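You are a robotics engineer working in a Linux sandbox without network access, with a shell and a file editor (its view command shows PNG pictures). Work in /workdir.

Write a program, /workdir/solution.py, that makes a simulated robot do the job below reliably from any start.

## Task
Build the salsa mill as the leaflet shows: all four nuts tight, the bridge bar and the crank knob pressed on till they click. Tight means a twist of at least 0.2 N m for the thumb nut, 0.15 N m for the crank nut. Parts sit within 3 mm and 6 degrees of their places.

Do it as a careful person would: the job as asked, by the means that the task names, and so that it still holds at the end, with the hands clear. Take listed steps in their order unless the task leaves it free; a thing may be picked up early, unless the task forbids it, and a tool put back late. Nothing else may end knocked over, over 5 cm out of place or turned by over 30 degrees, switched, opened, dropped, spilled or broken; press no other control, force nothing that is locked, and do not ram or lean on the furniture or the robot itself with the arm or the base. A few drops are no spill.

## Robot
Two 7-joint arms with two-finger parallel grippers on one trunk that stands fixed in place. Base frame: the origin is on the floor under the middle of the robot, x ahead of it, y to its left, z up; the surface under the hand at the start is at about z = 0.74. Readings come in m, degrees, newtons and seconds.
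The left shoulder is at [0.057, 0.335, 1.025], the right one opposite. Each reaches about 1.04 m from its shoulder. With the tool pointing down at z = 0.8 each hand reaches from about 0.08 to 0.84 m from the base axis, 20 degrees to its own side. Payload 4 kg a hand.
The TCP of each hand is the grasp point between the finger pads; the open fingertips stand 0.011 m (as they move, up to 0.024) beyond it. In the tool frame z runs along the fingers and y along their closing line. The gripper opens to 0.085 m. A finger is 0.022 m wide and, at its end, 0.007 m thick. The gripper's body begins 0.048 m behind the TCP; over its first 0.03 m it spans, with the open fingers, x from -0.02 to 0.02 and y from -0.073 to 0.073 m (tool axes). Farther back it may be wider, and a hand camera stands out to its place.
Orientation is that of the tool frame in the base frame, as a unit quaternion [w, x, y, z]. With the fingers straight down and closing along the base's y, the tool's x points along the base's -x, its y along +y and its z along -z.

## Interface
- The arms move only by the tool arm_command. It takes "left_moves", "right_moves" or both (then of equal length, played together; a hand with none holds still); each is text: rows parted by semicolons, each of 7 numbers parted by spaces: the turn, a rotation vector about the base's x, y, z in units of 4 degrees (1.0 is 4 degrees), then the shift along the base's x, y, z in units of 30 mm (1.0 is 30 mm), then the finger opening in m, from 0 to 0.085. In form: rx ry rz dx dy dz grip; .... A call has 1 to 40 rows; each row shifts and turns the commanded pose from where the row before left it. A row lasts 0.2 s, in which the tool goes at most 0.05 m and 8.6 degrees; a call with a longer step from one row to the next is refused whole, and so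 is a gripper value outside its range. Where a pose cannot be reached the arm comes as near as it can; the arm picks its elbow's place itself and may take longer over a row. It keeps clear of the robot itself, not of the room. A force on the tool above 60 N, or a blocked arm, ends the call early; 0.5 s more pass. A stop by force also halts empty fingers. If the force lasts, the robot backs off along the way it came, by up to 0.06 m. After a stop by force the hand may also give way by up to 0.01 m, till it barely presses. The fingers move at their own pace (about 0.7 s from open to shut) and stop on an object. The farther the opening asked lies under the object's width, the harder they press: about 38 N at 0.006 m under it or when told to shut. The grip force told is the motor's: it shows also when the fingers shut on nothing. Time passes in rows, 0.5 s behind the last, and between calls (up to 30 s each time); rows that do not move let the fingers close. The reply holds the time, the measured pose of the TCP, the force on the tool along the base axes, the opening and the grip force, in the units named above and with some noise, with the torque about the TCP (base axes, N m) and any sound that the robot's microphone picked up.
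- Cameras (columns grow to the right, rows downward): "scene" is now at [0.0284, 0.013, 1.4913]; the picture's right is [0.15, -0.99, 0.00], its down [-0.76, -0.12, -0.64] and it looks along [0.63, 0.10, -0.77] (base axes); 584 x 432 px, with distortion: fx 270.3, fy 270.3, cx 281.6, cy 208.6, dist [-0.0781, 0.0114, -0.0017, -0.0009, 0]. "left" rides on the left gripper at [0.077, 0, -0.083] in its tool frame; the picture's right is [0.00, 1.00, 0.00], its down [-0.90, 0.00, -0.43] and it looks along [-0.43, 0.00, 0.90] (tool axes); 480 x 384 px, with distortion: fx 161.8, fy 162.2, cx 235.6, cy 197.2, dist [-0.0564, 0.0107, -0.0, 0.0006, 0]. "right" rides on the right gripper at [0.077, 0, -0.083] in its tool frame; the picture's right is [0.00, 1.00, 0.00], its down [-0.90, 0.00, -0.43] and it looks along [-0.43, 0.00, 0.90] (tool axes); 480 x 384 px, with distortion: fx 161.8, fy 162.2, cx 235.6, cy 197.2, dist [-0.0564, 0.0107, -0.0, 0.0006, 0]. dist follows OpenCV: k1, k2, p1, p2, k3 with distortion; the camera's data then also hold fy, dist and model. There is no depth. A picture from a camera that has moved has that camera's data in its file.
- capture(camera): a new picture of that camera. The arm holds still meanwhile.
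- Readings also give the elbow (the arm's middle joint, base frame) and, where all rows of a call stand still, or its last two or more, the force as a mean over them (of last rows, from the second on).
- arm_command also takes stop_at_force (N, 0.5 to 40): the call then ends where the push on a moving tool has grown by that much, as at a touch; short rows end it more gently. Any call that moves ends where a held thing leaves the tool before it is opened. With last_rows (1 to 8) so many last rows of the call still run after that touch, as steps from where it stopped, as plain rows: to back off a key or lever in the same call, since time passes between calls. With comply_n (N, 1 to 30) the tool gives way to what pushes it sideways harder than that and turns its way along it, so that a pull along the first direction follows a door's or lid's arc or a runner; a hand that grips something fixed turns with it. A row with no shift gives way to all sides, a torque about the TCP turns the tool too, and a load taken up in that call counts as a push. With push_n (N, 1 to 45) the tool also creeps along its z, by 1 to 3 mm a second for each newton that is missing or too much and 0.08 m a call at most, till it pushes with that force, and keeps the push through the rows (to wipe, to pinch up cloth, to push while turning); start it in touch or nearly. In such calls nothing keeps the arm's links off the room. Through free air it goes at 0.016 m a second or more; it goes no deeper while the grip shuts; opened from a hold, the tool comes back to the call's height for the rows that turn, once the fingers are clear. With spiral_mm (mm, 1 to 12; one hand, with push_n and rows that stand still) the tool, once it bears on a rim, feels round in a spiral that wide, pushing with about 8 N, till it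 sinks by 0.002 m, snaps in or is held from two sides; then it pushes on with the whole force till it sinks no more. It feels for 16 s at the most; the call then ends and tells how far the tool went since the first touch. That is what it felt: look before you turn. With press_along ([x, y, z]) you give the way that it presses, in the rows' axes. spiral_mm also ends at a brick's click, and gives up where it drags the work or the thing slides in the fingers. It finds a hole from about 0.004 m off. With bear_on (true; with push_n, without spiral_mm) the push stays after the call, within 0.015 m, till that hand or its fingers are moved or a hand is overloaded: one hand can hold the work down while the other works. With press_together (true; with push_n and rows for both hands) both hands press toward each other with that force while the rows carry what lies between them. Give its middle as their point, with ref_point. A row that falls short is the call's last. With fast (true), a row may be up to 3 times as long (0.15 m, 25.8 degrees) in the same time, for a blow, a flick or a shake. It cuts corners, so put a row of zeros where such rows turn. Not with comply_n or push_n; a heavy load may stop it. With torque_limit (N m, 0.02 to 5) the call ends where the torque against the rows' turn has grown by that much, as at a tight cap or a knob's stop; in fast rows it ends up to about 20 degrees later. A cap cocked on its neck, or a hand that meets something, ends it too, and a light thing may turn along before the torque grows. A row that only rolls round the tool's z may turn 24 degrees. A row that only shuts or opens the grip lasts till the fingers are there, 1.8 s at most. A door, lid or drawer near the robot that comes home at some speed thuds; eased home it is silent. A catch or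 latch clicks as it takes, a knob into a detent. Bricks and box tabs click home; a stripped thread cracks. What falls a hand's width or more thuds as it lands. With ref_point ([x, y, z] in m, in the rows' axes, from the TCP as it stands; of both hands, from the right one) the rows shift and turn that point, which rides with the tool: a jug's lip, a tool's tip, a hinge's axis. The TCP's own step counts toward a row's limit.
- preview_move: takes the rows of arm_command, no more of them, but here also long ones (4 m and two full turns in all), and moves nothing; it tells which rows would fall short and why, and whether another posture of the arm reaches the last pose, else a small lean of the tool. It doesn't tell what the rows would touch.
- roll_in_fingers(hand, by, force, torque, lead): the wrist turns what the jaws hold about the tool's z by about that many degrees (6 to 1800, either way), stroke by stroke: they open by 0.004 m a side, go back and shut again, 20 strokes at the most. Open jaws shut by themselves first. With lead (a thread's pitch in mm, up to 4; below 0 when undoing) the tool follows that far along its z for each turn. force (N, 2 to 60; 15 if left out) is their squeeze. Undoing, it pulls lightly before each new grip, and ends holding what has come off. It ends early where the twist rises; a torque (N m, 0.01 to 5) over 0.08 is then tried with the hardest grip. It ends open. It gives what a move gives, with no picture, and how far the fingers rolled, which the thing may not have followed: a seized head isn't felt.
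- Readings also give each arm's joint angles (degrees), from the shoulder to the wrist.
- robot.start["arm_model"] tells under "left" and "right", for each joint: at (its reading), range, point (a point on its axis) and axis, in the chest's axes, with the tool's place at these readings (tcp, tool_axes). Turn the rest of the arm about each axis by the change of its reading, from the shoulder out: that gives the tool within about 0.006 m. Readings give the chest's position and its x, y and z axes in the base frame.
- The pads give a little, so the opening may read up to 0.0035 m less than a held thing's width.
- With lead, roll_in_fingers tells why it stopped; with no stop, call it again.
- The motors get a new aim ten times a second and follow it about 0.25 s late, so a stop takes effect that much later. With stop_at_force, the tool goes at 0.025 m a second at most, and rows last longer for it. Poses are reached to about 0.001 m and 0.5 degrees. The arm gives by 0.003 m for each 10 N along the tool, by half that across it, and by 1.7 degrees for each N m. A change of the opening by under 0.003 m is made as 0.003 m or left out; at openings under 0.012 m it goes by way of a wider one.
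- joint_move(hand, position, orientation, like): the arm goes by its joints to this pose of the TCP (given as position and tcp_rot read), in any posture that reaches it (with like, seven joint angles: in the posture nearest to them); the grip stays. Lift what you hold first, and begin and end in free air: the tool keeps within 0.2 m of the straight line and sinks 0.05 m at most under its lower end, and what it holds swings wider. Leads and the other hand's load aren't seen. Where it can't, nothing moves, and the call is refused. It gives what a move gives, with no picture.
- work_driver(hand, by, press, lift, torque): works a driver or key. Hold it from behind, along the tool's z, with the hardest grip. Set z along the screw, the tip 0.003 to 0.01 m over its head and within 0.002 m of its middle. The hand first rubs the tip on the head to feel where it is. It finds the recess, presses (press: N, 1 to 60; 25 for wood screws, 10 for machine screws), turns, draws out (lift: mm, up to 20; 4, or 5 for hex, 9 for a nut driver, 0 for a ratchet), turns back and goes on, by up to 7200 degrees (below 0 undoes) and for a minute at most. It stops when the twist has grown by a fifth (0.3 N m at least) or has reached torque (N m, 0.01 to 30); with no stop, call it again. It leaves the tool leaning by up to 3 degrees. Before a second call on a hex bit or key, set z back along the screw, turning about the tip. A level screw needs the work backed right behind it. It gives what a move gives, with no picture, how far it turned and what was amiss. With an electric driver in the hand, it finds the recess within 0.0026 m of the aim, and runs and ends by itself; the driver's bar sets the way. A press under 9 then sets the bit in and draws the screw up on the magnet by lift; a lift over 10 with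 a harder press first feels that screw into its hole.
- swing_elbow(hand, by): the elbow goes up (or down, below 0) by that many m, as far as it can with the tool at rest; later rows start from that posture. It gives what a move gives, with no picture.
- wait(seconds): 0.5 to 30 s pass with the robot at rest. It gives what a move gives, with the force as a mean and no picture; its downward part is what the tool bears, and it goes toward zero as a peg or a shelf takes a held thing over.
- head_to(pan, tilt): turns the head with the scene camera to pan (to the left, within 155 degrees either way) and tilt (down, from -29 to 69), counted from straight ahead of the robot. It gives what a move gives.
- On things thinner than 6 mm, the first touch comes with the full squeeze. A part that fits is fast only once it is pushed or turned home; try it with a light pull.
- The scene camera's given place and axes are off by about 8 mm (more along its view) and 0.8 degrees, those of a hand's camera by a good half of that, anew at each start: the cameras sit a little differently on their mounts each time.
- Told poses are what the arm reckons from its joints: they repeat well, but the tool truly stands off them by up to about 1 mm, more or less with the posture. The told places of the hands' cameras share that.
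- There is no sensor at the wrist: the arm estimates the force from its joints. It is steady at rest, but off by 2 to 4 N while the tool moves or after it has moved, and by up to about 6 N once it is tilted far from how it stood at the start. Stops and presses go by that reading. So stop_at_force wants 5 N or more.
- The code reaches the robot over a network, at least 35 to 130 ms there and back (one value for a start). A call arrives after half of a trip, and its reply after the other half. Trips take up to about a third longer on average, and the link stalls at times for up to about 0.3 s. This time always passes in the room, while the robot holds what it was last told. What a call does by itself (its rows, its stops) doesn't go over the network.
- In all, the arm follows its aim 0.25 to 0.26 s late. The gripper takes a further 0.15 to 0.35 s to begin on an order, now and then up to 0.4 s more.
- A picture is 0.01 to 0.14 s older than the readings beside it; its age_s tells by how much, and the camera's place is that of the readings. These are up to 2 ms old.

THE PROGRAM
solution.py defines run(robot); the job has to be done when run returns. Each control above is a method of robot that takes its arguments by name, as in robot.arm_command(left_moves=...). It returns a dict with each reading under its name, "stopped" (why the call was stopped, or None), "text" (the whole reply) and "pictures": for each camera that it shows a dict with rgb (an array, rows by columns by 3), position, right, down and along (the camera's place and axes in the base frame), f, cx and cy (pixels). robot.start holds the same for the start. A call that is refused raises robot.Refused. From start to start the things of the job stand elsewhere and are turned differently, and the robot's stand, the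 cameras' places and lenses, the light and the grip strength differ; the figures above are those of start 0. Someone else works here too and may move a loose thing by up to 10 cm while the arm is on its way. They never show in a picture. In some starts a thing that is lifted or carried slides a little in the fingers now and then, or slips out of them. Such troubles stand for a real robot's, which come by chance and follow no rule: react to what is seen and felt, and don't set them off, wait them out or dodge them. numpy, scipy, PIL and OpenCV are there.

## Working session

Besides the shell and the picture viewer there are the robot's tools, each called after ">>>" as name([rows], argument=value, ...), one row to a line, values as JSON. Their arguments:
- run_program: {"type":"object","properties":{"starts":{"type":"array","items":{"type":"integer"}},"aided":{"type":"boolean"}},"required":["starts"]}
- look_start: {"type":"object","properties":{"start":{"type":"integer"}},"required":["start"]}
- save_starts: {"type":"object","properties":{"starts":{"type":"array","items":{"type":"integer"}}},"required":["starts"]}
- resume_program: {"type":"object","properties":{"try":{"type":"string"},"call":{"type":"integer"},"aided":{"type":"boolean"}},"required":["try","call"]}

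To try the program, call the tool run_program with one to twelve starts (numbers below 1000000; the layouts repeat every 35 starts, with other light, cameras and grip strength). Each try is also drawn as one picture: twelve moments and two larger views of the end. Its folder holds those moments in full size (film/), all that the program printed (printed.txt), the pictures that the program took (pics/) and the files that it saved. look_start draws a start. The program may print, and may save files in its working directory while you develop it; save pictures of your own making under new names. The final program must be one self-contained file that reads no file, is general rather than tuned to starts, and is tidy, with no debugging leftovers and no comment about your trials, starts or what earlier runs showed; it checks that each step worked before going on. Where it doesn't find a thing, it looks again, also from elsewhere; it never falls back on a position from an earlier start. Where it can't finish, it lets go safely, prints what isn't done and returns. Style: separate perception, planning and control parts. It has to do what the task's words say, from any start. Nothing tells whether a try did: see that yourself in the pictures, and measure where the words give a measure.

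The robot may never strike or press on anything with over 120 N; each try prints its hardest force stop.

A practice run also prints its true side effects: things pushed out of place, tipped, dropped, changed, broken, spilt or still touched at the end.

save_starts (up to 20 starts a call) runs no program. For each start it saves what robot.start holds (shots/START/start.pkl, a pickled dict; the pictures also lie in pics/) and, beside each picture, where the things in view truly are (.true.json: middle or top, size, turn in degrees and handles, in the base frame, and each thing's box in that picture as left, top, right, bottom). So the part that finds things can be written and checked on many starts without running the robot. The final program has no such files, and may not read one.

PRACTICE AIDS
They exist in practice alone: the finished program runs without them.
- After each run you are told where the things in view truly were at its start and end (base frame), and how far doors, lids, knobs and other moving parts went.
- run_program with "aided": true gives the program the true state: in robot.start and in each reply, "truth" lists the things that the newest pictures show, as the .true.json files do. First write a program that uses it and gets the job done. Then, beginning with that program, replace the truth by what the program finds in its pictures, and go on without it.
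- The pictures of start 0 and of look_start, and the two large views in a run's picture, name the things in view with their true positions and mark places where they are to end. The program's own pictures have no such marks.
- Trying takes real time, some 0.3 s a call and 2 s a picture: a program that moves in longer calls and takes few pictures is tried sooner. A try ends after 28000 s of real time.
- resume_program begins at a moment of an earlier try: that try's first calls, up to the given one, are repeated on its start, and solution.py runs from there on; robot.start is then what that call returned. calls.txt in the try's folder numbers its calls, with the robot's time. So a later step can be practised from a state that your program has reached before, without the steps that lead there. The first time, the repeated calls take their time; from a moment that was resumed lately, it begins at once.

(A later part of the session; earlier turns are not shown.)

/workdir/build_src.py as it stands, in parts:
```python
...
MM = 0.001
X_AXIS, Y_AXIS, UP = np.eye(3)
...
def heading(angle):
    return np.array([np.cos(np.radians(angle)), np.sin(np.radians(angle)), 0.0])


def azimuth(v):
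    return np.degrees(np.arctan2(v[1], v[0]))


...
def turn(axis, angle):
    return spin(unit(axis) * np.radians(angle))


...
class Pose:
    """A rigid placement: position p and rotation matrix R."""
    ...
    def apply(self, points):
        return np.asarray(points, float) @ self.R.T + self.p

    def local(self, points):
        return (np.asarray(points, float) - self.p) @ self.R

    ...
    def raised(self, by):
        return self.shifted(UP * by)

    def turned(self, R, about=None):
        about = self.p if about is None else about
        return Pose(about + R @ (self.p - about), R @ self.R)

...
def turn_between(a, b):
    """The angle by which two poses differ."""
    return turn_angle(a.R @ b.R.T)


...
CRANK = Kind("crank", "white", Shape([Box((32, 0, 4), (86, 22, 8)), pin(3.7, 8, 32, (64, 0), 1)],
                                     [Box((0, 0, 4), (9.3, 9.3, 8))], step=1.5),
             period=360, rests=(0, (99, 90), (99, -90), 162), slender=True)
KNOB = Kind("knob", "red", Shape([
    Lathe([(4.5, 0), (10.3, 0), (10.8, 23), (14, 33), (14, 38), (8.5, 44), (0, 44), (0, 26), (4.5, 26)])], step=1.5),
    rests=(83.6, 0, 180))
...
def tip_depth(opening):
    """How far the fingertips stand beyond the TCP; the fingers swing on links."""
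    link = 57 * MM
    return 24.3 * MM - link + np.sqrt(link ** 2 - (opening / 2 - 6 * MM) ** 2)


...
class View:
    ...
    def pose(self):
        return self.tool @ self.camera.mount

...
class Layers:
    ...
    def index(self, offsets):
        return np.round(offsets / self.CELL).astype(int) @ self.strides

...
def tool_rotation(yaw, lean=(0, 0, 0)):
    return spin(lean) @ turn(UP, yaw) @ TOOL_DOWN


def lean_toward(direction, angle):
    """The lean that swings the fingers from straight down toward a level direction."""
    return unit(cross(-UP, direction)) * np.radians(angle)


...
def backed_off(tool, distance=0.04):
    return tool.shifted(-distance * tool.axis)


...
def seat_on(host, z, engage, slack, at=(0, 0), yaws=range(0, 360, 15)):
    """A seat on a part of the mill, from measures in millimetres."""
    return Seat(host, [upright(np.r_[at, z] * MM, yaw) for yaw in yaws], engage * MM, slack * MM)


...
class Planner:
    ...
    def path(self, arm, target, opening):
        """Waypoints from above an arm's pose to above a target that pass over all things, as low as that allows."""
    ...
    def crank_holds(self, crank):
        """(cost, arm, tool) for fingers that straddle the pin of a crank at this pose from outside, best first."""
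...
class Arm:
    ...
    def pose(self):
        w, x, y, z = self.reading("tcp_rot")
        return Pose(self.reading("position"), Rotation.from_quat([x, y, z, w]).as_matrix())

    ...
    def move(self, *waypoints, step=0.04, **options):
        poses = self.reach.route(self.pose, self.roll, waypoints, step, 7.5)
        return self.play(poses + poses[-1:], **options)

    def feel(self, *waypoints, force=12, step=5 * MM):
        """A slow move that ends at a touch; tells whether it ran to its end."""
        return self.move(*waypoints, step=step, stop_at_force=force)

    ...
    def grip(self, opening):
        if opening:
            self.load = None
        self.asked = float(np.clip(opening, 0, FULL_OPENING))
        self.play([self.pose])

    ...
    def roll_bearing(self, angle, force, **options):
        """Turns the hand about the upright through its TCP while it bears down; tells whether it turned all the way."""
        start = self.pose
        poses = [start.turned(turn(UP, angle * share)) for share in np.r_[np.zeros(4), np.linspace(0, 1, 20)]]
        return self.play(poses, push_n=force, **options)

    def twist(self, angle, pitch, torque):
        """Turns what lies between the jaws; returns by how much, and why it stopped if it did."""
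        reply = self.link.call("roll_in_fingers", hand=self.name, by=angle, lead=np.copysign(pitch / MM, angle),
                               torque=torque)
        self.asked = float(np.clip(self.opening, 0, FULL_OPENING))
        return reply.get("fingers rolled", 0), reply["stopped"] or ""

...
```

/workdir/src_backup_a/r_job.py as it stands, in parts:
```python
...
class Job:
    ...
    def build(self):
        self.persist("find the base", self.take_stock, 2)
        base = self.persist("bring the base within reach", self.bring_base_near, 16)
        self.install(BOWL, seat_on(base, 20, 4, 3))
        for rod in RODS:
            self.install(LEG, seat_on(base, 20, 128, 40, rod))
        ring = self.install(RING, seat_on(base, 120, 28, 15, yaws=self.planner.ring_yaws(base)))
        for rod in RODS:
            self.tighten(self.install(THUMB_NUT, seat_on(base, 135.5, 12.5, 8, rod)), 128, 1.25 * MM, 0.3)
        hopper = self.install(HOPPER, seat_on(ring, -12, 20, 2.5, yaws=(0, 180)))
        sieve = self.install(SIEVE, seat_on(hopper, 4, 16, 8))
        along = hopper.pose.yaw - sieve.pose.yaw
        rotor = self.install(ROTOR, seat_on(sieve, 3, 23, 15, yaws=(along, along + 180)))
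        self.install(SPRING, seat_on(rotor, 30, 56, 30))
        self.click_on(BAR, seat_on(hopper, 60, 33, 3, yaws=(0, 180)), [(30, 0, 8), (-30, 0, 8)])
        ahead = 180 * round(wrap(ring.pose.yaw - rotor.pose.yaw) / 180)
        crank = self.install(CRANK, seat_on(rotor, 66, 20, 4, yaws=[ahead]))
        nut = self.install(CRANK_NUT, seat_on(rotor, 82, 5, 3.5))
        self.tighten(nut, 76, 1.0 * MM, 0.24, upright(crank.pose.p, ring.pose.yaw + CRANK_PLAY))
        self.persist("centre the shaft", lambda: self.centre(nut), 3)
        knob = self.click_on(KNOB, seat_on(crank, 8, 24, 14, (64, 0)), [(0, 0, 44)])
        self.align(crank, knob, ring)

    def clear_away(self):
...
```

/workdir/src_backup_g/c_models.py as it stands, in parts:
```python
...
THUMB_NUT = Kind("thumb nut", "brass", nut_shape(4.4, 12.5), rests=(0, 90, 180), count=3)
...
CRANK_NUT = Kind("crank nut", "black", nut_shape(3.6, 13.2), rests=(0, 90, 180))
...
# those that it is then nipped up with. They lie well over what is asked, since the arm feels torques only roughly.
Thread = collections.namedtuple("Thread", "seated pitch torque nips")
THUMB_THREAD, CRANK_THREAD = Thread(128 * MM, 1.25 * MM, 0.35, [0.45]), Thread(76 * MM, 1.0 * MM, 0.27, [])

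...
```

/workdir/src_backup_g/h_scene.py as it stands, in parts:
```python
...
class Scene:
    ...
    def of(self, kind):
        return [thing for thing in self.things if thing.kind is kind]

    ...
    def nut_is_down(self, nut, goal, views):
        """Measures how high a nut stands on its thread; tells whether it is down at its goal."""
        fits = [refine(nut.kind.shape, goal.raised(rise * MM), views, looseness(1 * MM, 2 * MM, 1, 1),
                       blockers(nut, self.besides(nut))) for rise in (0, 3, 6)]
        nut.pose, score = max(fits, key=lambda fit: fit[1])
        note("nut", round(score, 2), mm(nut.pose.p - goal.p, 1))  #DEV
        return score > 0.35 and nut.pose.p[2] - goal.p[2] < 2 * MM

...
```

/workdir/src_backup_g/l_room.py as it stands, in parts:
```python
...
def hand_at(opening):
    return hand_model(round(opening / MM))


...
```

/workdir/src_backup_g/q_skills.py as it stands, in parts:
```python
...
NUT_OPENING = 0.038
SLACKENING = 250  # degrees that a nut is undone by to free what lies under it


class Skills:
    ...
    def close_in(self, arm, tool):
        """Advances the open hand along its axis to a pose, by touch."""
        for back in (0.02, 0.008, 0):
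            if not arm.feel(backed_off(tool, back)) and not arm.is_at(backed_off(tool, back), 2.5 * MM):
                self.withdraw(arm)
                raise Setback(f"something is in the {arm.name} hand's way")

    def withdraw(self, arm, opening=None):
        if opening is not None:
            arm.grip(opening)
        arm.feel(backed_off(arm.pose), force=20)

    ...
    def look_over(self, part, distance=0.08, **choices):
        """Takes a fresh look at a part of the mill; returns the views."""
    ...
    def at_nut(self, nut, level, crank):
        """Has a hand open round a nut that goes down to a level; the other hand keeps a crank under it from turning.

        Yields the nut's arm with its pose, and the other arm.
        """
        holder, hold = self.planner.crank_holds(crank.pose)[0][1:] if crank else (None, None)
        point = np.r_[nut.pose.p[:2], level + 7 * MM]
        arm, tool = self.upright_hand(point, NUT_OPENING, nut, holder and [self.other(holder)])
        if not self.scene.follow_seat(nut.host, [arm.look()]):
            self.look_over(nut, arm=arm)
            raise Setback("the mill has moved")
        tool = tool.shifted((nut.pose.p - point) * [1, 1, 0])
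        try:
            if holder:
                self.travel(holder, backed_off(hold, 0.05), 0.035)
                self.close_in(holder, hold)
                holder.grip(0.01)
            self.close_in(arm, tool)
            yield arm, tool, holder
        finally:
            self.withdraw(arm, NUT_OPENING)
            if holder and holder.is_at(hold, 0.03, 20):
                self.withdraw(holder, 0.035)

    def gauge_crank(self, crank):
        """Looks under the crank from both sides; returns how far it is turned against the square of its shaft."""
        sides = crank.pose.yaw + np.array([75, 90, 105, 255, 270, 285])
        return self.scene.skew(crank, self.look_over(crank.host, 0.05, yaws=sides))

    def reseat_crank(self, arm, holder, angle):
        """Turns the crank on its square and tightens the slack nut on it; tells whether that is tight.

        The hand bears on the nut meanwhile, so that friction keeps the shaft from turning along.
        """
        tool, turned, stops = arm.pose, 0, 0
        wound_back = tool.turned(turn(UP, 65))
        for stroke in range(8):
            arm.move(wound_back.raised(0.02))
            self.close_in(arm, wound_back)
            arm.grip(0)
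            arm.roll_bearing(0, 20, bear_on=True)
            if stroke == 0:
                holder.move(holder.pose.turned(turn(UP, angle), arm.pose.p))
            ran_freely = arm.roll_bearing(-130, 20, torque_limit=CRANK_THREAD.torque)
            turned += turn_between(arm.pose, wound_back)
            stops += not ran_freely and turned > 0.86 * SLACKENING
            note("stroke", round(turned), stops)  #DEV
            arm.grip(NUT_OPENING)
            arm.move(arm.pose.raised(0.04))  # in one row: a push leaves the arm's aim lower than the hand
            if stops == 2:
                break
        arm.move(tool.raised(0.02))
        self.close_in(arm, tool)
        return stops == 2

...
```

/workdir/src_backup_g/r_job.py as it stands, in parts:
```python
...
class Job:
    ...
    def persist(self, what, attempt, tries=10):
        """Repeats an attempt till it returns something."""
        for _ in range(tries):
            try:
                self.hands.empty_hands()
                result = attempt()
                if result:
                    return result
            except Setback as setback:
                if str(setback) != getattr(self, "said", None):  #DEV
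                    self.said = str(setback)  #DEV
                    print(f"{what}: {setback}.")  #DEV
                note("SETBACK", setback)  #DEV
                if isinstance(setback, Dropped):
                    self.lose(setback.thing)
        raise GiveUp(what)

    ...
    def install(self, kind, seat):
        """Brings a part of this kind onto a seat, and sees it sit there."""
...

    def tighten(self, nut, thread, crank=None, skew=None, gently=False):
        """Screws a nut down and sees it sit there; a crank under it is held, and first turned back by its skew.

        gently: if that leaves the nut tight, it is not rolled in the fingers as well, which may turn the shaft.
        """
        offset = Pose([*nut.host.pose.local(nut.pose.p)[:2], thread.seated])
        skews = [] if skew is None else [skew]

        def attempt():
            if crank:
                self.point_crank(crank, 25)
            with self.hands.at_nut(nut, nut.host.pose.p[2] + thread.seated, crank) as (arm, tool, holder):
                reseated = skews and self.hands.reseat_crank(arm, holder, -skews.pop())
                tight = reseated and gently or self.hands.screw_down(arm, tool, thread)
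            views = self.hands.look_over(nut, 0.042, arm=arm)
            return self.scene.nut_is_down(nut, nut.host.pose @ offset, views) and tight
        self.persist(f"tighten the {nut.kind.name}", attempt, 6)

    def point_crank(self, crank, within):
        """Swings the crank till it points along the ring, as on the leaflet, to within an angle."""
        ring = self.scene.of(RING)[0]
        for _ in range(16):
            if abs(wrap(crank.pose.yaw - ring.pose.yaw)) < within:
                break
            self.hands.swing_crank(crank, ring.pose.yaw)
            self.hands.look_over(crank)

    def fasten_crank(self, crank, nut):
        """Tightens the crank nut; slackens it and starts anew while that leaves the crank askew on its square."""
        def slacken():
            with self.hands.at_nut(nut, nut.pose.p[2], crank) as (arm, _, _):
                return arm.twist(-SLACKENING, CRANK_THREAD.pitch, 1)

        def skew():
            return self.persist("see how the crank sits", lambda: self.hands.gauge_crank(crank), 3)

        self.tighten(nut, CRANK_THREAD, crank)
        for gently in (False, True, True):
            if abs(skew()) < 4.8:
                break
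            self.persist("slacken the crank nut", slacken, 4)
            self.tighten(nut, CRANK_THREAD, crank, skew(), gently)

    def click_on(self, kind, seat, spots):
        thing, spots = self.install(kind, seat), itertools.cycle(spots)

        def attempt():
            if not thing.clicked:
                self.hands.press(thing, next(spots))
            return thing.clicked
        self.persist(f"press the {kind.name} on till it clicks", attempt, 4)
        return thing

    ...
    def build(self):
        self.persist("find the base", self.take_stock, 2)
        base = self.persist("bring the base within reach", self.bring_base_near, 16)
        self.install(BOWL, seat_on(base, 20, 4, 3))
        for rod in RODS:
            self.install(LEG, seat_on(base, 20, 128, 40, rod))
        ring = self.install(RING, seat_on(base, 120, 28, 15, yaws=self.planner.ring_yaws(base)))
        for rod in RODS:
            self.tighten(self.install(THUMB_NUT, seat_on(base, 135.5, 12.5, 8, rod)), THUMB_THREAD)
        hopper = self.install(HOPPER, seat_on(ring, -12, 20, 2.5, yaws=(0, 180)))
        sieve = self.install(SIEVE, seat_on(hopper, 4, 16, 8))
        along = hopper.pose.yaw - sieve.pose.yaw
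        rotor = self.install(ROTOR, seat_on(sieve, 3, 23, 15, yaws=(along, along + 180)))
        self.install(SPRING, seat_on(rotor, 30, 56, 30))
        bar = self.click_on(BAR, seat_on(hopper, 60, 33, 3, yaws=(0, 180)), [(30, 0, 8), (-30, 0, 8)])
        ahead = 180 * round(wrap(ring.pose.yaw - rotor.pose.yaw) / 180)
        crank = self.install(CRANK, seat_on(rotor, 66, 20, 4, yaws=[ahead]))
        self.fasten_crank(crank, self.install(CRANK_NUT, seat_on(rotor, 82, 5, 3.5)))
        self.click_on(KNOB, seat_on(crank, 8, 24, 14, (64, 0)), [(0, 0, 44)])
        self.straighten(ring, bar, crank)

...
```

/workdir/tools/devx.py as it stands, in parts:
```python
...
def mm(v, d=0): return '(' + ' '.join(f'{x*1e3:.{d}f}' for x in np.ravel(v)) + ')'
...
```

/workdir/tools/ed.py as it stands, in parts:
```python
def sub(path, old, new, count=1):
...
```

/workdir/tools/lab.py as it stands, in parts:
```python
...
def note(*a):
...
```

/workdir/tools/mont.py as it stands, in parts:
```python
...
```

```bash
cd /workdir; for r in 018 019 020 021 022 023 025 026 029; do f=$(ls runs/${r}_start*/solution.py 2>/dev/null | head -1); [ -n "$f" ] && echo "== $r $(ls -d runs/${r}_start* | wc -l): $(grep -o 'def [a-z_]*\(crank\|skew\|square\)[a-z_]*' $f | tr '\n' ' ')"; done
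f=$(ls runs/020_start*/solution.py | head -1); grep -n "def straighten" -A26 $f | cut -c1-170; for r in 019 020 021 022 023; do grep -H "skew\|crank yaw\| X " runs/${r}_start*/trace.txt 2>/dev/null | cut -c6-150 | head -14; done
```

```text
== 019 8: def crank_holds def swing_crank 
== 020 6: def crank_holds def swing_crank 
== 021 5: def crank_holds def swing_crank def reseat_crank def crank_skew def fasten_crank 
== 022 6: def skew def crank_holds def swing_crank def gauge_crank def reseat_crank def fasten_crank def skew 
== 023 7: def skew def crank_holds def swing_crank def gauge_crank def reseat_crank def fasten_crank def skew 
== 025 12: def find_crank def skew def crank_holds def swing_crank def gauge_crank def reseat_crank def point_crank def fasten_crank def skew 
== 026 10: def find_crank def skew def crank_holds def swing_crank def gauge_crank def reseat_crank def point_crank def fasten_crank def skew def skew 
== 029 10: def find_crank def skew def crank_holds def swing_crank def gauge_crank def reseat_crank def point_crank def fasten_crank def skew 
2417:    def straighten(self, ring, bar, crank, knob):
2418-        """Takes up the play: sets the hopper in the middle and the crank along the ring, as on the leaflet."""
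2419-        leeway = (1 + 0.15 * i for i in itertools.count())
2420-
2421-        def attempt():
2422-            stray, slack = self.scene.stray(bar.host, self.hands.look_over(crank)), next(leeway)
2423-            note("crank yaw", round(wrap(crank.pose.yaw - ring.pose.yaw), 1), "stray", mm(stray, 1))  #DEV
2424-            if norm(stray) > 1.4 * MM * slack:
2425-                self.hands.draw(bar, crank, -stray)
2426-            elif abs(wrap(crank.pose.yaw - ring.pose.yaw)) > 2 * slack:
2427-                self.hands.swing_crank(crank, knob, ring.pose.yaw)
2428-            else:
2429-                return True
2430-            return False
2431-        self.persist("set the hopper and the crank straight", attempt, 8)
2432-
2433-    def build(self):
2434-        self.persist("find the base", self.take_stock, 2)
2435-        base = self.persist("bring the base within reach", self.bring_base_near, 16)
2436-        self.install(BOWL, seat_on(base, 20, 4, 3))
2437-        for rod in RODS:
2438-            self.install(LEG, seat_on(base, 20, 128, 40, rod))
2439-        ring = self.install(RING, seat_on(base, 120, 28, 15, yaws=self.planner.ring_yaws(base)))
2440-        for rod in RODS:
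2441-            self.tighten(self.install(THUMB_NUT, seat_on(base, 135.5, 12.5, 8, rod)), 128, 1.25 * MM, 0.35)
2442-        hopper = self.install(HOPPER, seat_on(ring, -12, 20, 2.5, yaws=(0, 180)))
2443-        sieve = self.install(SIEVE, seat_on(hopper, 4, 16, 8))
019_start0/trace.txt:== #818 [4171/137] X centre (-0.9 1.6 -0.0)
019_start0/trace.txt:== #933 [4554/210] crank yaw -0.8
019_start15/trace.txt:== #718 [3945/104] X centre (-1.5 1.1 -0.0)
019_start15/trace.txt:== #804 [4201/136] crank yaw 1.2
019_start18/trace.txt:== #452 [2083/71] X 0.06 nut 121.0 0.876 [('mill base', -177.0), ('paddle ro', -65.0), ('crank arm', -90.0)]
019_start18/trace.txt:== #456 [2119/71] X 0.1 rolled 15.0 e to the torque asked for nut 114.0 0.876 [('mill base', -177.0), ('paddle ro', -65.0),
019_start18/trace.txt:== #460 [2153/71] X 0.15 rolled 1.0 e to the torque asked for nut 105.0 0.876 [('mill base', -177.0), ('paddle ro', -65.0),
019_start18/trace.txt:== #464 [2192/71] X 0.2 rolled 1.0 e to the torque asked for nut 103.0 0.876 [('mill base', -177.0), ('paddle ro', -65.0), 
019_start18/trace.txt:== #468 [2227/71] X 0.25 rolled 1.0 e to the torque asked for nut 103.0 0.876 [('mill base', -177.0), ('paddle ro', -65.0),
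019_start18/trace.txt:== #472 [2264/71] X 0.3 rolled 1.0 e to the torque asked for nut 102.0 0.876 [('mill base', -177.0), ('paddle ro', -65.0), 
019_start18/trace.txt:== #476 [2300/71] X 0.4 rolled 1.0 e to the torque asked for nut 101.0 0.876 [('mill base', -177.0), ('paddle ro', -65.0), 
019_start18/trace.txt:== #480 [2337/71] X 0.5 rolled 1.0 e to the torque asked for nut 100.0 0.876 [('mill base', -177.0), ('paddle ro', -65.0), 
019_start18/trace.txt:== #484 [2383/71] X 0.65 rolled 60.0  nut 99.0 0.876 [('mill base', -177.0), ('paddle ro', -65.0), ('crank arm', -90.0)]
019_start18/trace.txt:== #488 [2413/72] X 0.8 rolled 60.0  nut 99.0 0.876 [('mill base', -177.0), ('paddle ro', -65.0), ('crank arm', -90.0)]
020_start1/trace.txt:== #729 [3516/107] X fresh c1 rel2 n-40 f16 | tight c1 rel8 n-49 f19
020_start1/trace.txt:== #748 [3997/108] X 0.18 loose c6 rel-5 n-158 f17 >12 c15 rel1 n-158 f17 >-12 c-7 rel-5 n-158 f17 | tight c-11 rel7 n-100 f
020_start1/trace.txt:== #764 [4475/108] X 0.24 loose c-5 rel-6 n151 f18 >-12 c-6 rel-6 n151 f18 | tight c-12 rel5 n-42 f18
020_start1/trace.txt:== #782 [5180/108] X 0.32 loose c-6 rel-5 n-149 f17 >-12 c-6 rel-5 n-149 f17 | tight c-11 rel8 n152 f19
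020_start1/trace.txt:== #799 [5538/109] X 0.18 loose c-6 rel-4 n32 f19 >-12 c-5 rel-3 n32 f19 >8 c12 rel7 n32 f18 | tight c9 rel7 n-52 f18
020_start1/trace.txt:== #815 [5996/109] X 0.12 loose c15 rel-5 n-162 f17 >-12 c-6 rel-5 n-162 f17 | tight c-11 rel8 n-50 f19
020_start1/trace.txt:== #834 [6391/109] X 0.24 loose c-6 rel-5 n-158 f17 >10 c14 rel5 n-158 f17 >-6 c-1 rel-5 n-158 f17 | tight c-5 rel8 n-55 f20
020_start1/trace.txt:== #923 [6675/148] crank yaw -8.6 stray (0.9 -0.9 0.0)
020_start1/trace.txt:== #939 [6716/150] crank yaw -1.8 stray (1.0 -0.9 0.0)
020_start3/trace.txt:== #721 [3671/110] X fresh c1 rel1 n-90 f16 | tight c-1 rel8 n-95 f18
020_start3/trace.txt:== #740 [4171/110] X 0.18 loose c5 rel-5 n156 f17 >12 c13 rel0 n156 f17 >-12 c-8 rel-5 n158 f17 | tight c-14 rel-1 n-115 f19
020_start3/trace.txt:== #756 [4664/110] X 0.24 loose c-9 rel-5 n144 f17 >-12 c-9 rel-5 n144 f17 | tight c-14 rel11 n-90 f18
020_start3/trace.txt:== #772 [5100/111] X 0.32 loose c-8 rel-4 n162 f17 >-12 c-8 rel-4 n162 f17 | tight c-15 rel7 n-116 f18
020_start3/trace.txt:== #791 [5571/111] X 0.18 loose c-8 rel-5 n136 f18 >-12 c-8 rel-4 n136 f17 >8 c8 rel4 n136 f17 | tight c5 rel8 n-90 f18
021_start11/trace.txt:== #861 [3966/137] X true c-3 r-11 rel8 n-41 f20
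021_start11/trace.txt:== #861 [3966/137] X skew 8.6
021_start11/trace.txt:== #882 [4080/138] X reseat -8.6 c-2 r-10 rel8 n-41 f20 -> c-8 r-16 rel8 n-9 f20
021_start11/trace.txt:== #895 [4174/140] X true c-9 r-17 rel8 n-13 f20
021_start11/trace.txt:== #895 [4174/140] X skew 7.6
021_start11/trace.txt:== #916 [4296/140] X reseat -7.6 c-7 r-14 rel7 n-14 f20 -> c-10 r-18 rel8 n-13 f20
021_start11/trace.txt:== #929 [4409/142] X true c-13 r-21 rel8 n-14 f20
021_start11/trace.txt:== #929 [4409/142] X skew 8.6
021_start11/trace.txt:== #950 [4522/143] X reseat -8.6 c-13 r-21 rel8 n-13 f19 -> c-18 r-26 rel8 n-12 f20
021_start11/trace.txt:== #963 [4665/144] X true c-20 r-27 rel7 n-21 f20
021_start11/trace.txt:== #963 [4665/144] X skew 8.4
021_start11/trace.txt:== #993 [5282/147] X true c-20 r-27 rel7 n-21 f20
021_start11/trace.txt:== #993 [5282/147] X spoilt skew 8.3
021_start11/trace.txt:== #1014 [5399/148] X reseat -8.3 c-20 r-27 rel7 n-20 f20 -> c-24 r-32 rel8 n34 f20
022_start11/trace.txt:== #793 [3241/161] X skew [((8.3), 0.56), ((7.8), 0.56), ((-0.7), 0.48), ((-3.9), 0.47), ((-4.7), 0.48)]
022_start11/trace.txt:== #793 [3241/161] X gauge 7.8 c1 r-7 rel8 n-79
022_start11/trace.txt:== #817 [3313/164] X skew [((6.6), 0.6), ((6.3), 0.61), ((5.3), 0.59), ((-3.2), 0.47), ((-4.1), 0.49)]
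022_start11/trace.txt:== #817 [3313/164] X gauge 6.3 c6 r-2 rel8 n16
022_start11/trace.txt:== #839 [3383/165] X reseat -6.3 c7 r-1 rel8 n16 -> c2 r-6 rel8 n14
022_start11/trace.txt:== #860 [3558/169] X skew [((8.3), 0.58), ((7.9), 0.6), ((1.7), 0.47), ((-3.1), 0.48), ((-5.1), 0.46)]
022_start11/trace.txt:== #860 [3558/169] X gauge 7.9 c-2 r-10 rel8 n-129
022_start11/trace.txt:== #884 [3680/172] X skew [((8.4), 0.59), ((7.4), 0.59), ((2.7), 0.55), ((-1.6), 0.49), ((-6.0), 0.47)]
022_start11/trace.txt:== #884 [3680/172] X gauge 7.4 c1 r-8 rel9 n-38
022_start11/trace.txt:== #906 [3797/173] X reseat -7.4 c3 r-5 rel8 n-39 -> c-4 r-12 rel8 n-41
022_start11/trace.txt:== #925 [3925/177] X skew [((9.1), 0.61), ((8.4), 0.6), ((2.3), 0.48), ((-1.3), 0.46), ((-8.8), 0.41)]
022_start11/trace.txt:== #925 [3925/177] X gauge 9.1 c-7 r-15 rel8 n-46
022_start11/trace.txt:== #949 [4025/180] X skew [((6.6), 0.58), ((5.7), 0.57), ((2.3), 0.54), ((-0.6), 0.52), ((-4.5), 0.49)]
022_start11/trace.txt:== #949 [4025/180] X gauge 6.6 c-2 r-10 rel8 n50
023_start11/trace.txt:== #738 [4079/163] X gauge 7.6 c2 r-6 rel8 n-56
023_start11/trace.txt:== #762 [4278/166] X gauge -6.2 c7 r13 rel-6 n175
023_start11/trace.txt:== #789 [4509/167] X reseat 6.2 c8 r13 rel-5 n175 -> c14 r14 rel0 n55
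023_start11/trace.txt:== #858 [4942/177] X gauge 2.2 c12 r12 rel0 n-87
023_start11/trace.txt:== #936 [5163/214] crank yaw 13.2 stray (1.5 -1.3 0.0)
023_start11/trace.txt:== #953 [5192/217] crank yaw 13.0 stray (0.5 0.2 0.0)
023_start11/trace.txt:== #967 [5219/219] crank yaw 3.0 stray (0.5 0.2 0.0)
023_start11/trace.txt:== #981 [5248/221] crank yaw 0.6 stray (0.4 0.1 0.0)
023_start20/trace.txt:== #851 [4208/175] X gauge 4.9 c-8 r-12 rel4 n-171
023_start20/trace.txt:== #877 [4429/178] X gauge -5.8 c-6 r-1 rel-5 n68
023_start20/trace.txt:== #905 [4688/179] X reseat 5.8 c-5 r0 rel-5 n68 -> c-1 r1 rel-2 n-92
023_start20/trace.txt:== #927 [4929/183] X gauge -0.6 c-9 r-8 rel-1 n150
023_start20/trace.txt:== #987 [5096/190] crank yaw -11.0 stray (-0.6 -2.2 0.0)
023_start20/trace.txt:== #1004 [5130/192] crank yaw -11.4 stray (0.1 -1.2 0.0)
```

```bash
cd /workdir; sed -n 1,24p src/l_room.py | cut -c1-130; grep -n "def backed_off" -A4 src/*.py; head -12 tools/lab.py; cat > /tmp/clear.py <<'EOF'
import sys; sys.path.insert(0, 'tools')
from lab import *
from scipy.spatial import cKDTree
crank = Pose([0, 0, 0.921]); knob = crank @ Pose([0.064, 0, 0.008]); kc = knob.apply(KNOB.shape.cloud); cc = crank.apply(CRANK.shape.cloud)
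def gap(a, b): return cKDTree(a).query(b)[0].min() * 1e3
nut_tool = lambda yaw, dz=0: Pose([0, 0, 0.938 + tip_depth(0.038) + dz], tool_rotation(yaw))
for w in (0.028, 0.038, 0.043):
    print('nut hand', w, [round(min(gap(kc, nut_tool(y, dz).apply(hand_at(w).skin)) for y in range(0, 360, 10)), 1) for dz in (0, -0.007)])
for swing, lean in ((0, 55), (30, 55), (0, 65), (30, 65)):
    outward = heading(swing); R = tool_rotation(azimuth(outward) + 180, lean_toward(-outward, lean))
    tool = backed_off(Pose(crank.apply(np.array([64, 0, 22]) * MM), R), 0.012)
    out = []
    for w in (0.010, 0.029, 0.035, 0.054):
        skin = tool.apply(hand_at(w).skin)
        out.append((w, round(gap(kc, skin), 1), round(gap(cc, skin), 1), round(min(gap(skin, nut_tool(y, -0.003).apply(hand_at(0.042).skin)) for y in range(0, 360, 15)), 1)))
    print(swing, lean, '(opening, knob, crank, other hand)', out, 'approach', round(min(gap(kc, backed_off(tool, b).apply(hand_at(0.054).skin)) for b in np.arange(0, 0.06, 0.005)), 1))
EOF
OMP_NUM_THREADS=1 python3 /tmp/clear.py
```

```text
class HandModel:
    """The hand's boxes at one opening, laid out for quick tests."""

    def __init__(self, opening):
        boxes = hand_boxes(opening)
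        self.axes = np.hstack([box.pose.R for box in boxes])
        self.offsets = np.concatenate([box.pose.p @ box.pose.R for box in boxes])
        self.halves = np.concatenate([box.half for box in boxes])
        self.skin = np.vstack([box.surface(4 * MM if box.half.min() < 4 * MM else 20 * MM) for box in boxes])

    def gap(self, points):
        """The least distance to points given in the tool's frame; below 0 if one is inside."""
        points = points[(np.abs(points[:, 0] - 0.02) < 0.09) & (np.abs(points[:, 1]) < 0.09) & (points[:, 2] < 0.035)]
        beyond = (np.abs(points @ self.axes - self.offsets) - self.halves).reshape(-1, len(self.halves) // 3, 3)
        return (norm(np.maximum(beyond, 0), axis=2) + np.minimum(beyond.max(2), 0)).min(initial=0.01)


@functools.cache
def hand_model(opening_mm):
    return HandModel(opening_mm * MM)


src/m_grasps.py:85:def backed_off(tool, distance=0.04):
src/m_grasps.py-86-    return tool.shifted(-distance * tool.axis)
import sys, glob, pickle, os
sys.path.insert(0,'/workdir/tools')
_src=''.join(open(f).read() for f in sorted(glob.glob('/workdir/src/*.py')))
exec(compile(_src,'/workdir/build_src.py','exec')); open('/workdir/build_src.py','w').write(_src)
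from mont import mont
VERB=[True]
def note(*a):
    if VERB[0]: print(*a)
def mm(v,d=0): return '('+' '.join(f'{x*1e3:.{d}f}' for x in np.ravel(v))+')'
np.set_printoptions(precision=4, suppress=True, linewidth=170)
def q2R(q): return Rotation.from_quat([q[1], q[2], q[3], q[0]]).as_matrix()
def overlay(view,items,size=460,pad=1.12,gain=1.15,draw=True,centre=None,half=None,label=None):
nut hand 0.028 [np.float64(9.8), np.float64(5.4)]
nut hand 0.038 [np.float64(7.6), np.float64(2.2)]
nut hand 0.043 [np.float64(7.1), np.float64(2.3)]
0 55 (opening, knob, crank, other hand) [(0.01, np.float64(0.6), np.float64(1.2), np.float64(10.2)), (0.029, np.float64(1.9), np.float64(3.6), np.float64(10.2)), (0.035, np.float64(4.9), np.float64(6.6), np.float64(10.2)), (0.054, np.float64(13.7), np.float64(16.0), np.float64(10.2))] approach 13.6
30 55 (opening, knob, crank, other hand) [(0.01, np.float64(0.5), np.float64(0.3), np.float64(4.9)), (0.029, np.float64(2.1), np.float64(1.7), np.float64(4.9)), (0.035, np.float64(4.8), np.float64(2.4), np.float64(4.9)), (0.054, np.float64(13.7), np.float64(11.6), np.float64(4.9))] approach 13.6
0 65 (opening, knob, crank, other hand) [(0.01, np.float64(0.8), np.float64(1.7), np.float64(12.7)), (0.029, np.float64(3.1), np.float64(3.8), np.float64(15.0)), (0.035, np.float64(5.3), np.float64(6.6), np.float64(16.4)), (0.054, np.float64(14.2), np.float64(16.1), np.float64(22.5))] approach 14.2
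30 65 (opening, knob, crank, other hand) [(0.01, np.float64(0.7), np.float64(1.1), np.float64(8.3)), (0.029, np.float64(2.7), np.float64(1.2), np.float64(5.7)), (0.035, np.float64(5.5), np.float64(1.9), np.float64(5.6)), (0.054, np.float64(14.2), np.float64(10.9), np.float64(7.5))] approach 14.2
```

```bash
cd /workdir; python3 - <<'EOF'
import sys; sys.path.insert(0, 'tools')
from ed import sub
sub('c_models.py', '''Thread = collections.namedtuple("Thread", "seated pitch torque nips")
THUMB_THREAD, CRANK_THREAD = Thread(128 * MM, 1.25 * MM, 0.35, [0.45]), Thread(76 * MM, 1.0 * MM, 0.27, [])''',
'''# The snug and firm twists lie well above what the job asks, since the wrist's torque is only an estimate.
Thread = collections.namedtuple("Thread", "seated pitch snug firm")
THUMB_THREAD, CRANK_THREAD = Thread(128 * MM, 1.25 * MM, 0.35, 0.45), Thread(76 * MM, 1.0 * MM, 0.27, 0.42)''')
s = open('src/q_skills.py').read()
s = s.replace('SLACKENING = 250  # degrees that a nut is undone by to free what lies under it\n', '')
a = s.index('    def reseat_crank(')
s = s[:a] + '''    def nip_bearing(self, arm, holder, swing):
        """Has the holder swing the crank on its square, and turns the nut till it stands firm; tells whether it does.

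        The hand bears on the nut meanwhile, so that friction keeps the shaft from turning against the crank. It
        bears more lightly where the fingers slide down the nut, and gives up if that does not help.
        """
        tool, forces, stops = arm.pose, [20, 13, 9], 0
        wound_back = tool.turned(turn(UP, 65))
        for stroke in range(10):
            arm.move(wound_back.raised(0.02))
            self.close_in(arm, wound_back)
            arm.grip(0)
            arm.roll_bearing(0, forces[0], bear_on=True)
            if swing and stroke == 0:
                holder.move(holder.pose.turned(turn(UP, swing), arm.pose.p))
            ran_freely = arm.roll_bearing(-130, forces[0], torque_limit=CRANK_THREAD.firm)
            slid = tool.p[2] - arm.pose.p[2] > 3.5 * MM
            stops = 0 if ran_freely or slid or turn_between(arm.pose, wound_back) > 40 else stops + 1
            note("stroke", forces[0], round(turn_between(arm.pose, wound_back)), ran_freely, mm(tool.p[2] - arm.pose.p[2], 1), stops)  #DEV
            forces = forces[slid:]
            arm.grip(NUT_OPENING)
            arm.move(arm.pose.raised(0.04))  # in one row: a push leaves the arm's aim lower than the hand
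            if stops == 2 or not forces:
                break
        arm.move(tool.raised(0.02))
        self.close_in(arm, tool)
        return stops == 2

    def screw_down(self, arm, tool, thread, firmly):
        """Rolls the nut at this pose of the hand till it has stopped twice in a row; tells whether it did."""
        stops = 0
        for _ in range(9):
            rolled, reason = arm.twist(720, thread.pitch, thread.snug)
            if "nothing" in reason:
                break
            stops = stops + 1 if reason or rolled < 700 else 0
            if stops == 2:
                if firmly:
                    arm.twist(180, thread.pitch, thread.firm)
                return True
            arm.feel(tool)
        return False
'''
open('src/q_skills.py', 'w').write(s)
sub('q_skills.py', '''        holder, hold = self.planner.crank_holds(crank.pose)[0][1:] if crank else (None, None)
''', '''        holder, hold = self.planner.crank_holds(crank.pose)[0][1:] if crank else (None, None)
        loosely = 0.029 if any(knob.host for knob in self.scene.of(KNOB)) else 0.01
''')
sub('q_skills.py', '''backed_off(hold, 0.05), 0.035)
                self.close_in(holder, hold)
                holder.grip(0.01)''', '''backed_off(hold, 0.05), loosely + 0.025)
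                self.close_in(holder, hold)
                holder.grip(loosely)''')
sub('q_skills.py', "self.withdraw(holder, 0.035)", "self.withdraw(holder, loosely + 0.025)")
s = open('src/r_job.py').read()
a, b = s.index('    def tighten('), s.index('    def point_crank(')
s = s[:a] + '''    def screw_on(self, nut, thread, crank=None):
        """Screws a nut down and sees it sit there. On a crank, which is held meanwhile, it is left just snug."""
        offset = Pose([*nut.host.pose.local(nut.pose.p)[:2], thread.seated])

        def attempt():
            if crank:
                self.point_crank(crank, 25)
            with self.hands.at_nut(nut, nut.host.pose.p[2] + thread.seated, crank) as (arm, tool, _):
                stopped = self.hands.screw_down(arm, tool, thread, firmly=not crank)
            views = self.hands.look_over(nut, 0.042, arm=arm)
            return self.scene.nut_is_down(nut, nut.host.pose @ offset, views) and stopped
        self.persist(f"screw the {nut.kind.name} down", attempt, 6)

    def nip_up(self, nut, crank, skew=0):
        """Makes the crank nut tight, having first turned the crank back by its skew."""
        swings = iter([-skew])

        def attempt():
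            self.hands.look_over(crank)
            self.point_crank(crank, 25)
            with self.hands.at_nut(nut, nut.host.pose.p[2] + CRANK_THREAD.seated, crank) as (arm, tool, holder):
                return (self.hands.nip_bearing(arm, holder, next(swings, 0))
                        or self.hands.screw_down(arm, tool, CRANK_THREAD, firmly=True))
        self.persist("tighten the crank nut", attempt, 5)

''' + s[b:]
a, b = s.index('    def fasten_crank('), s.index('    def click_on(')
s = s[:a] + '''    def true_crank(self, crank, nut):
        """Slackens the crank nut and tightens it anew while the crank sits askew on its square."""
        def slacken():
            with self.hands.at_nut(nut, nut.pose.p[2], crank) as (arm, _, _):
                return arm.twist(-250, CRANK_THREAD.pitch, 1)

        def skew():
            return self.persist("see how the crank sits", lambda: self.hands.gauge_crank(crank), 3)

        for _ in range(2):
            if abs(skew()) < 4.8:
                break
            self.persist("slacken the crank nut", slacken, 4)
            self.nip_up(nut, crank, skew())

''' + s[b:]
s = s.replace("self.tighten(self.install(THUMB_NUT,", "self.screw_on(self.install(THUMB_NUT,")
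s = s.replace('''        self.fasten_crank(crank, self.install(CRANK_NUT, seat_on(rotor, 82, 5, 3.5)))
        self.click_on(KNOB, seat_on(crank, 8, 24, 14, (64, 0)), [(0, 0, 44)])
''', '''        nut = self.install(CRANK_NUT, seat_on(rotor, 82, 5, 3.5))
        self.screw_on(nut, CRANK_THREAD, crank)
        self.true_crank(crank, nut)
        self.click_on(KNOB, seat_on(crank, 8, 24, 14, (64, 0)), [(0, 0, 44)])
        self.nip_up(nut, crank)  # the press on the knob may have settled the crank under its nut
''')
s = s.replace('''                if str(setback) != getattr(self, "said", None):  #DEV
                    self.said = str(setback)  #DEV
                    print(f"{what}: {setback}.")  #DEV
''', '''                print(f"While trying to {what}: {setback}.")
''')
open('src/r_job.py', 'w').write(s)
EOF
grep -n "def skew" -A22 src/h_scene.py; grep -n "def follow_seat" -A26 src/h_scene.py; grep -n "def find_crank" -A16 src/h_scene.py; grep -n "def of\b" -A3 src/h_scene.py;  grep -n "def build_in" -A8 src/h_scene.py; grep -n "\.torque\b\|\.nips\|SLACKENING\|tighten(" src/*.py
```

```text
252:    def skew(self, crank, views):
253-        """By how much the crank is turned against the square of its shaft, as the rotor's paddles tell."""
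254-        rotor = crank.host
255-        square = rotor.pose.yaw + wrap(crank.pose.yaw - rotor.pose.yaw, 90)
256-        fits = [refine(PADDLES, upright(rotor.pose.p, square + angle), views, looseness(MM, MM, 0.01, 2),
257-                       blockers(rotor, self.things), (2, 1.5, 1, 0.6), np.zeros(3)) for angle in range(-9, 10, 3)]
258-        rotor.pose = upright(rotor.pose.p, max(fits, key=lambda fit: fit[1])[0].yaw)
259-        return wrap(crank.pose.yaw - rotor.pose.yaw, 90)
260-
261-    def build_in(self, thing, host, goal):
262-        """Notes that a thing sits on a host: where it was seen, but at the goal's height and as upright."""
263-        seen = min(alike_poses(thing), key=lambda pose: pose.tilt)
264-        thing.pose, thing.host = seen.turned(shortest_turn(seen.axis, goal.axis)).raised(goal.p[2] - seen.p[2]), host
233:    def follow_seat(self, host, views):
234-        """Fits the mill, and then those of its parts that may have moved on it under or beside a host."""
235-        if not self.follow_mill(views):
236-            return False
237-        for part in self.carried_by(self.base):
238-            if part.kind in (ROTOR, CRANK) or part is host and part.kind in (HOPPER, SIEVE):
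239-                self.follow_part(part, views)
240-        return True
241-
242-    def stray(self, hopper, views):
243-        """How far the hopper stands off the base's axis."""
244-        mill, places = self.carried_by(self.base), []
245-        for parts in ([hopper, *self.of(BAR)], [part for part in mill if part not in self.carried_by(hopper)]):
246-            others = [(other.kind.shape, other.pose) for other in mill if other not in parts]
247-            places.append(refine(Assembly([(part.kind.shape, part.pose) for part in parts]), parts[0].pose, views,
248-                                 looseness(2 * MM, 0.3 * MM, 0.001, 1), others, (2.5, 1.5, 1, 0.6))[0].p)
249-        self.shift(hopper, hopper.pose.shifted((places[0] - hopper.pose.p) * [1, 1, 0]))
250-        return (places[0] - places[1]) * [1, 1, 0]
251-
252-    def skew(self, crank, views):
253-        """By how much the crank is turned against the square of its shaft, as the rotor's paddles tell."""
254-        rotor = crank.host
255-        square = rotor.pose.yaw + wrap(crank.pose.yaw - rotor.pose.yaw, 90)
256-        fits = [refine(PADDLES, upright(rotor.pose.p, square + angle), views, looseness(MM, MM, 0.01, 2),
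257-                       blockers(rotor, self.things), (2, 1.5, 1, 0.6), np.zeros(3)) for angle in range(-9, 10, 3)]
258-        rotor.pose = upright(rotor.pose.p, max(fits, key=lambda fit: fit[1])[0].yaw)
259-        return wrap(crank.pose.yaw - rotor.pose.yaw, 90)
223:    def find_crank(self, crank, views):
224-        """Turns the rotor with the crank on it to where the views show that, if it has gone a long way round."""
225-        others = blockers(crank, self.besides(crank))
226-        worth = {angle: backing(CRANK.shape, crank.pose.turned(turn(UP, angle)), views[:2], others)
227-                 for angle in range(-180, 180, 3)}
228-        angle = max(worth, key=worth.get)
229-        note("find crank", angle, round(worth[angle], 2), round(max(worth[near] for near in range(-21, 22, 3)), 2))  #DEV
230-        if worth[angle] > 1.25 * max(worth[near] for near in range(-21, 22, 3)):
231-            self.shift(crank.host, crank.host.pose.turned(turn(UP, angle)))
232-
233-    def follow_seat(self, host, views):
234-        """Fits the mill, and then those of its parts that may have moved on it under or beside a host."""
235-        if not self.follow_mill(views):
236-            return False
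237-        for part in self.carried_by(self.base):
238-            if part.kind in (ROTOR, CRANK) or part is host and part.kind in (HOPPER, SIEVE):
239-                self.follow_part(part, views)
49:    def of(self, kind):
50-        return [thing for thing in self.things if thing.kind is kind]
51-
52-    def loose(self, kind=None):
261:    def build_in(self, thing, host, goal):
262-        """Notes that a thing sits on a host: where it was seen, but at the goal's height and as upright."""
263-        seen = min(alike_poses(thing), key=lambda pose: pose.tilt)
264-        thing.pose, thing.host = seen.turned(shortest_turn(seen.axis, goal.axis)).raised(goal.p[2] - seen.p[2]), host
```

```bash
cd /workdir; python3 - <<'EOF'
import sys; sys.path.insert(0, 'tools')
from ed import sub
sub('q_skills.py', "            forces = forces[slid:]\n", "            forces = forces[1:] if slid else forces\n")
sub('c_models.py', "0.27, 0.42)", "0.27, 0.38)")
import glob, re
for d in sorted(glob.glob('runs/02[569]_start*')):
    zs = [(float(re.search(r'p=\(\S+ \S+ (\S+)\)', l).group(1)), 'bear' in l) for l in open(d + '/trace.txt') if 'push=20' in l]
    if zs: print(d[5:], 'bear', ' '.join(f'{z - 950:.0f}' for z, b in zs if b)[:50], '| after', ' '.join(f'{z - 950:.0f}' for z, b in zs if not b)[:60])
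EOF
```

```text
025_start35 bear 12 12 | after 11 12
025_start39 bear 13 12 12 12 11 12 11 | after 12 12 11 11 11 11 10
025_start40 bear 12 12 12 13 12 12 11 11 11 12 | after 11 12 12 12 10 11 9 10 10 10
025_start42 bear 11 11 11 11 12 12 | after 10 9 11 10 10 10
025_start43 bear 12 12 11 | after 11 12 10
025_start50 bear 11 11 | after 10 10
025_start59 bear 12 12 | after 11 8
029_start25 bear 11 12 10 | after 10 11 10
029_start26 bear 11 11 11 | after 10 11 10
029_start27 bear 10 10 10 11 10 10 10 | after 10 10 8 11 9 8 10
029_start28 bear 12 12 12 12 12 11 11 | after 11 12 12 11 11 10 10
029_start30 bear 12 11 11 11 12 12 12 | after 11 11 11 10 11 11 12
029_start31 bear 11 11 10 10 | after 10 5 8 9
029_start32 bear 11 12 11 11 12 | after 10 11 11 10 11
```

```bash
cd /workdir; sed -n 1,40p tools/plab.py | cut -c1-200; sed -n 12,60p tools/lab.py | grep -n "^def " ; python3 - <<'EOF'
import glob, re
for d in sorted(glob.glob('runs/026_start*')):
    zs = [float(re.search(r'p=\(\S+ \S+ (\S+)\)', l).group(1)) for l in open(d + '/trace.txt') if 'push=' in l and 'spir' not in l]
    if zs: print(d[5:], f'{min(zs):.0f}-{max(zs):.0f}', end='; ')
EOF
```

```text
import sys; sys.path.insert(0,'/workdir/tools')
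from lab import *
_st=pickle.load(open(sorted(glob.glob('/workdir/shots/*/start.pkl'))[0],'rb'))
class FA:
    def __init__(s,name):
        s.name,s.side,s.load,s.roll,s.opening=name,1 if name=='left' else -1,None,0,0.085
        s.reach=Reach(_st['arm_model'][name],Pose(_st['chest position'],np.array(_st['chest axes']).T))
    body=Arm.body
def PL(run,n):
    v,S,L=LS(run,n); P=Planner(S,[FA('left'),FA('right')]); return S,P
def topmap(S,extra=(),size=900):
    R=Room(S.things); h=np.clip((R.tops-0.735)/0.1,0,1)**0.5
    im=cv2.applyColorMap((h*255).astype(np.uint8),cv2.COLORMAP_VIRIDIS)
    im=cv2.resize(im,None,fx=3,fy=3,interpolation=cv2.INTER_NEAREST)
    px=lambda p:(int((p[1]+1)/0.005*3),int(p[0]/0.005*3))
    cv2.rectangle(im,px(S.low),px(S.high),(255,255,255),1)
    for p,r in extra: cv2.circle(im,px(p),int(r/0.005*3),(0,0,255),1)
    return np.ascontiguousarray(im[100:640,130:1130][::-1,::-1])
def desc(p): return f"{p.arm.name[0]} c{p.cost:.1f} lean{[round(angle_between(k.axis,-UP)) for k in p.key_poses()[1::3]]} to {mm(p.seat.goal(p.offset).p)} tilt {p.seat.goal(p.offset).tilt:.0f}"
1:def overlay(view,items,size=460,pad=1.12,gain=1.15,draw=True,centre=None,half=None,label=None):
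15:def fit_circle(views,shape,pose,r,z,at=(0,0),fixz=False):
34:def mkview(q,cam=None):
40:def LV(run,n):
42:def raw(v,s=1.0,gain=1.15):
44:def show(ims,cols=3,out='m'):
47:def data(s):
026_start116 958-962; 026_start47 947-956; 026_start51 954-961; 026_start53 960-962; 026_start54 956-962; 026_start55 957-962; 026_start74 954-955; 026_start75 959-962; 026_start77 954-961; 
```

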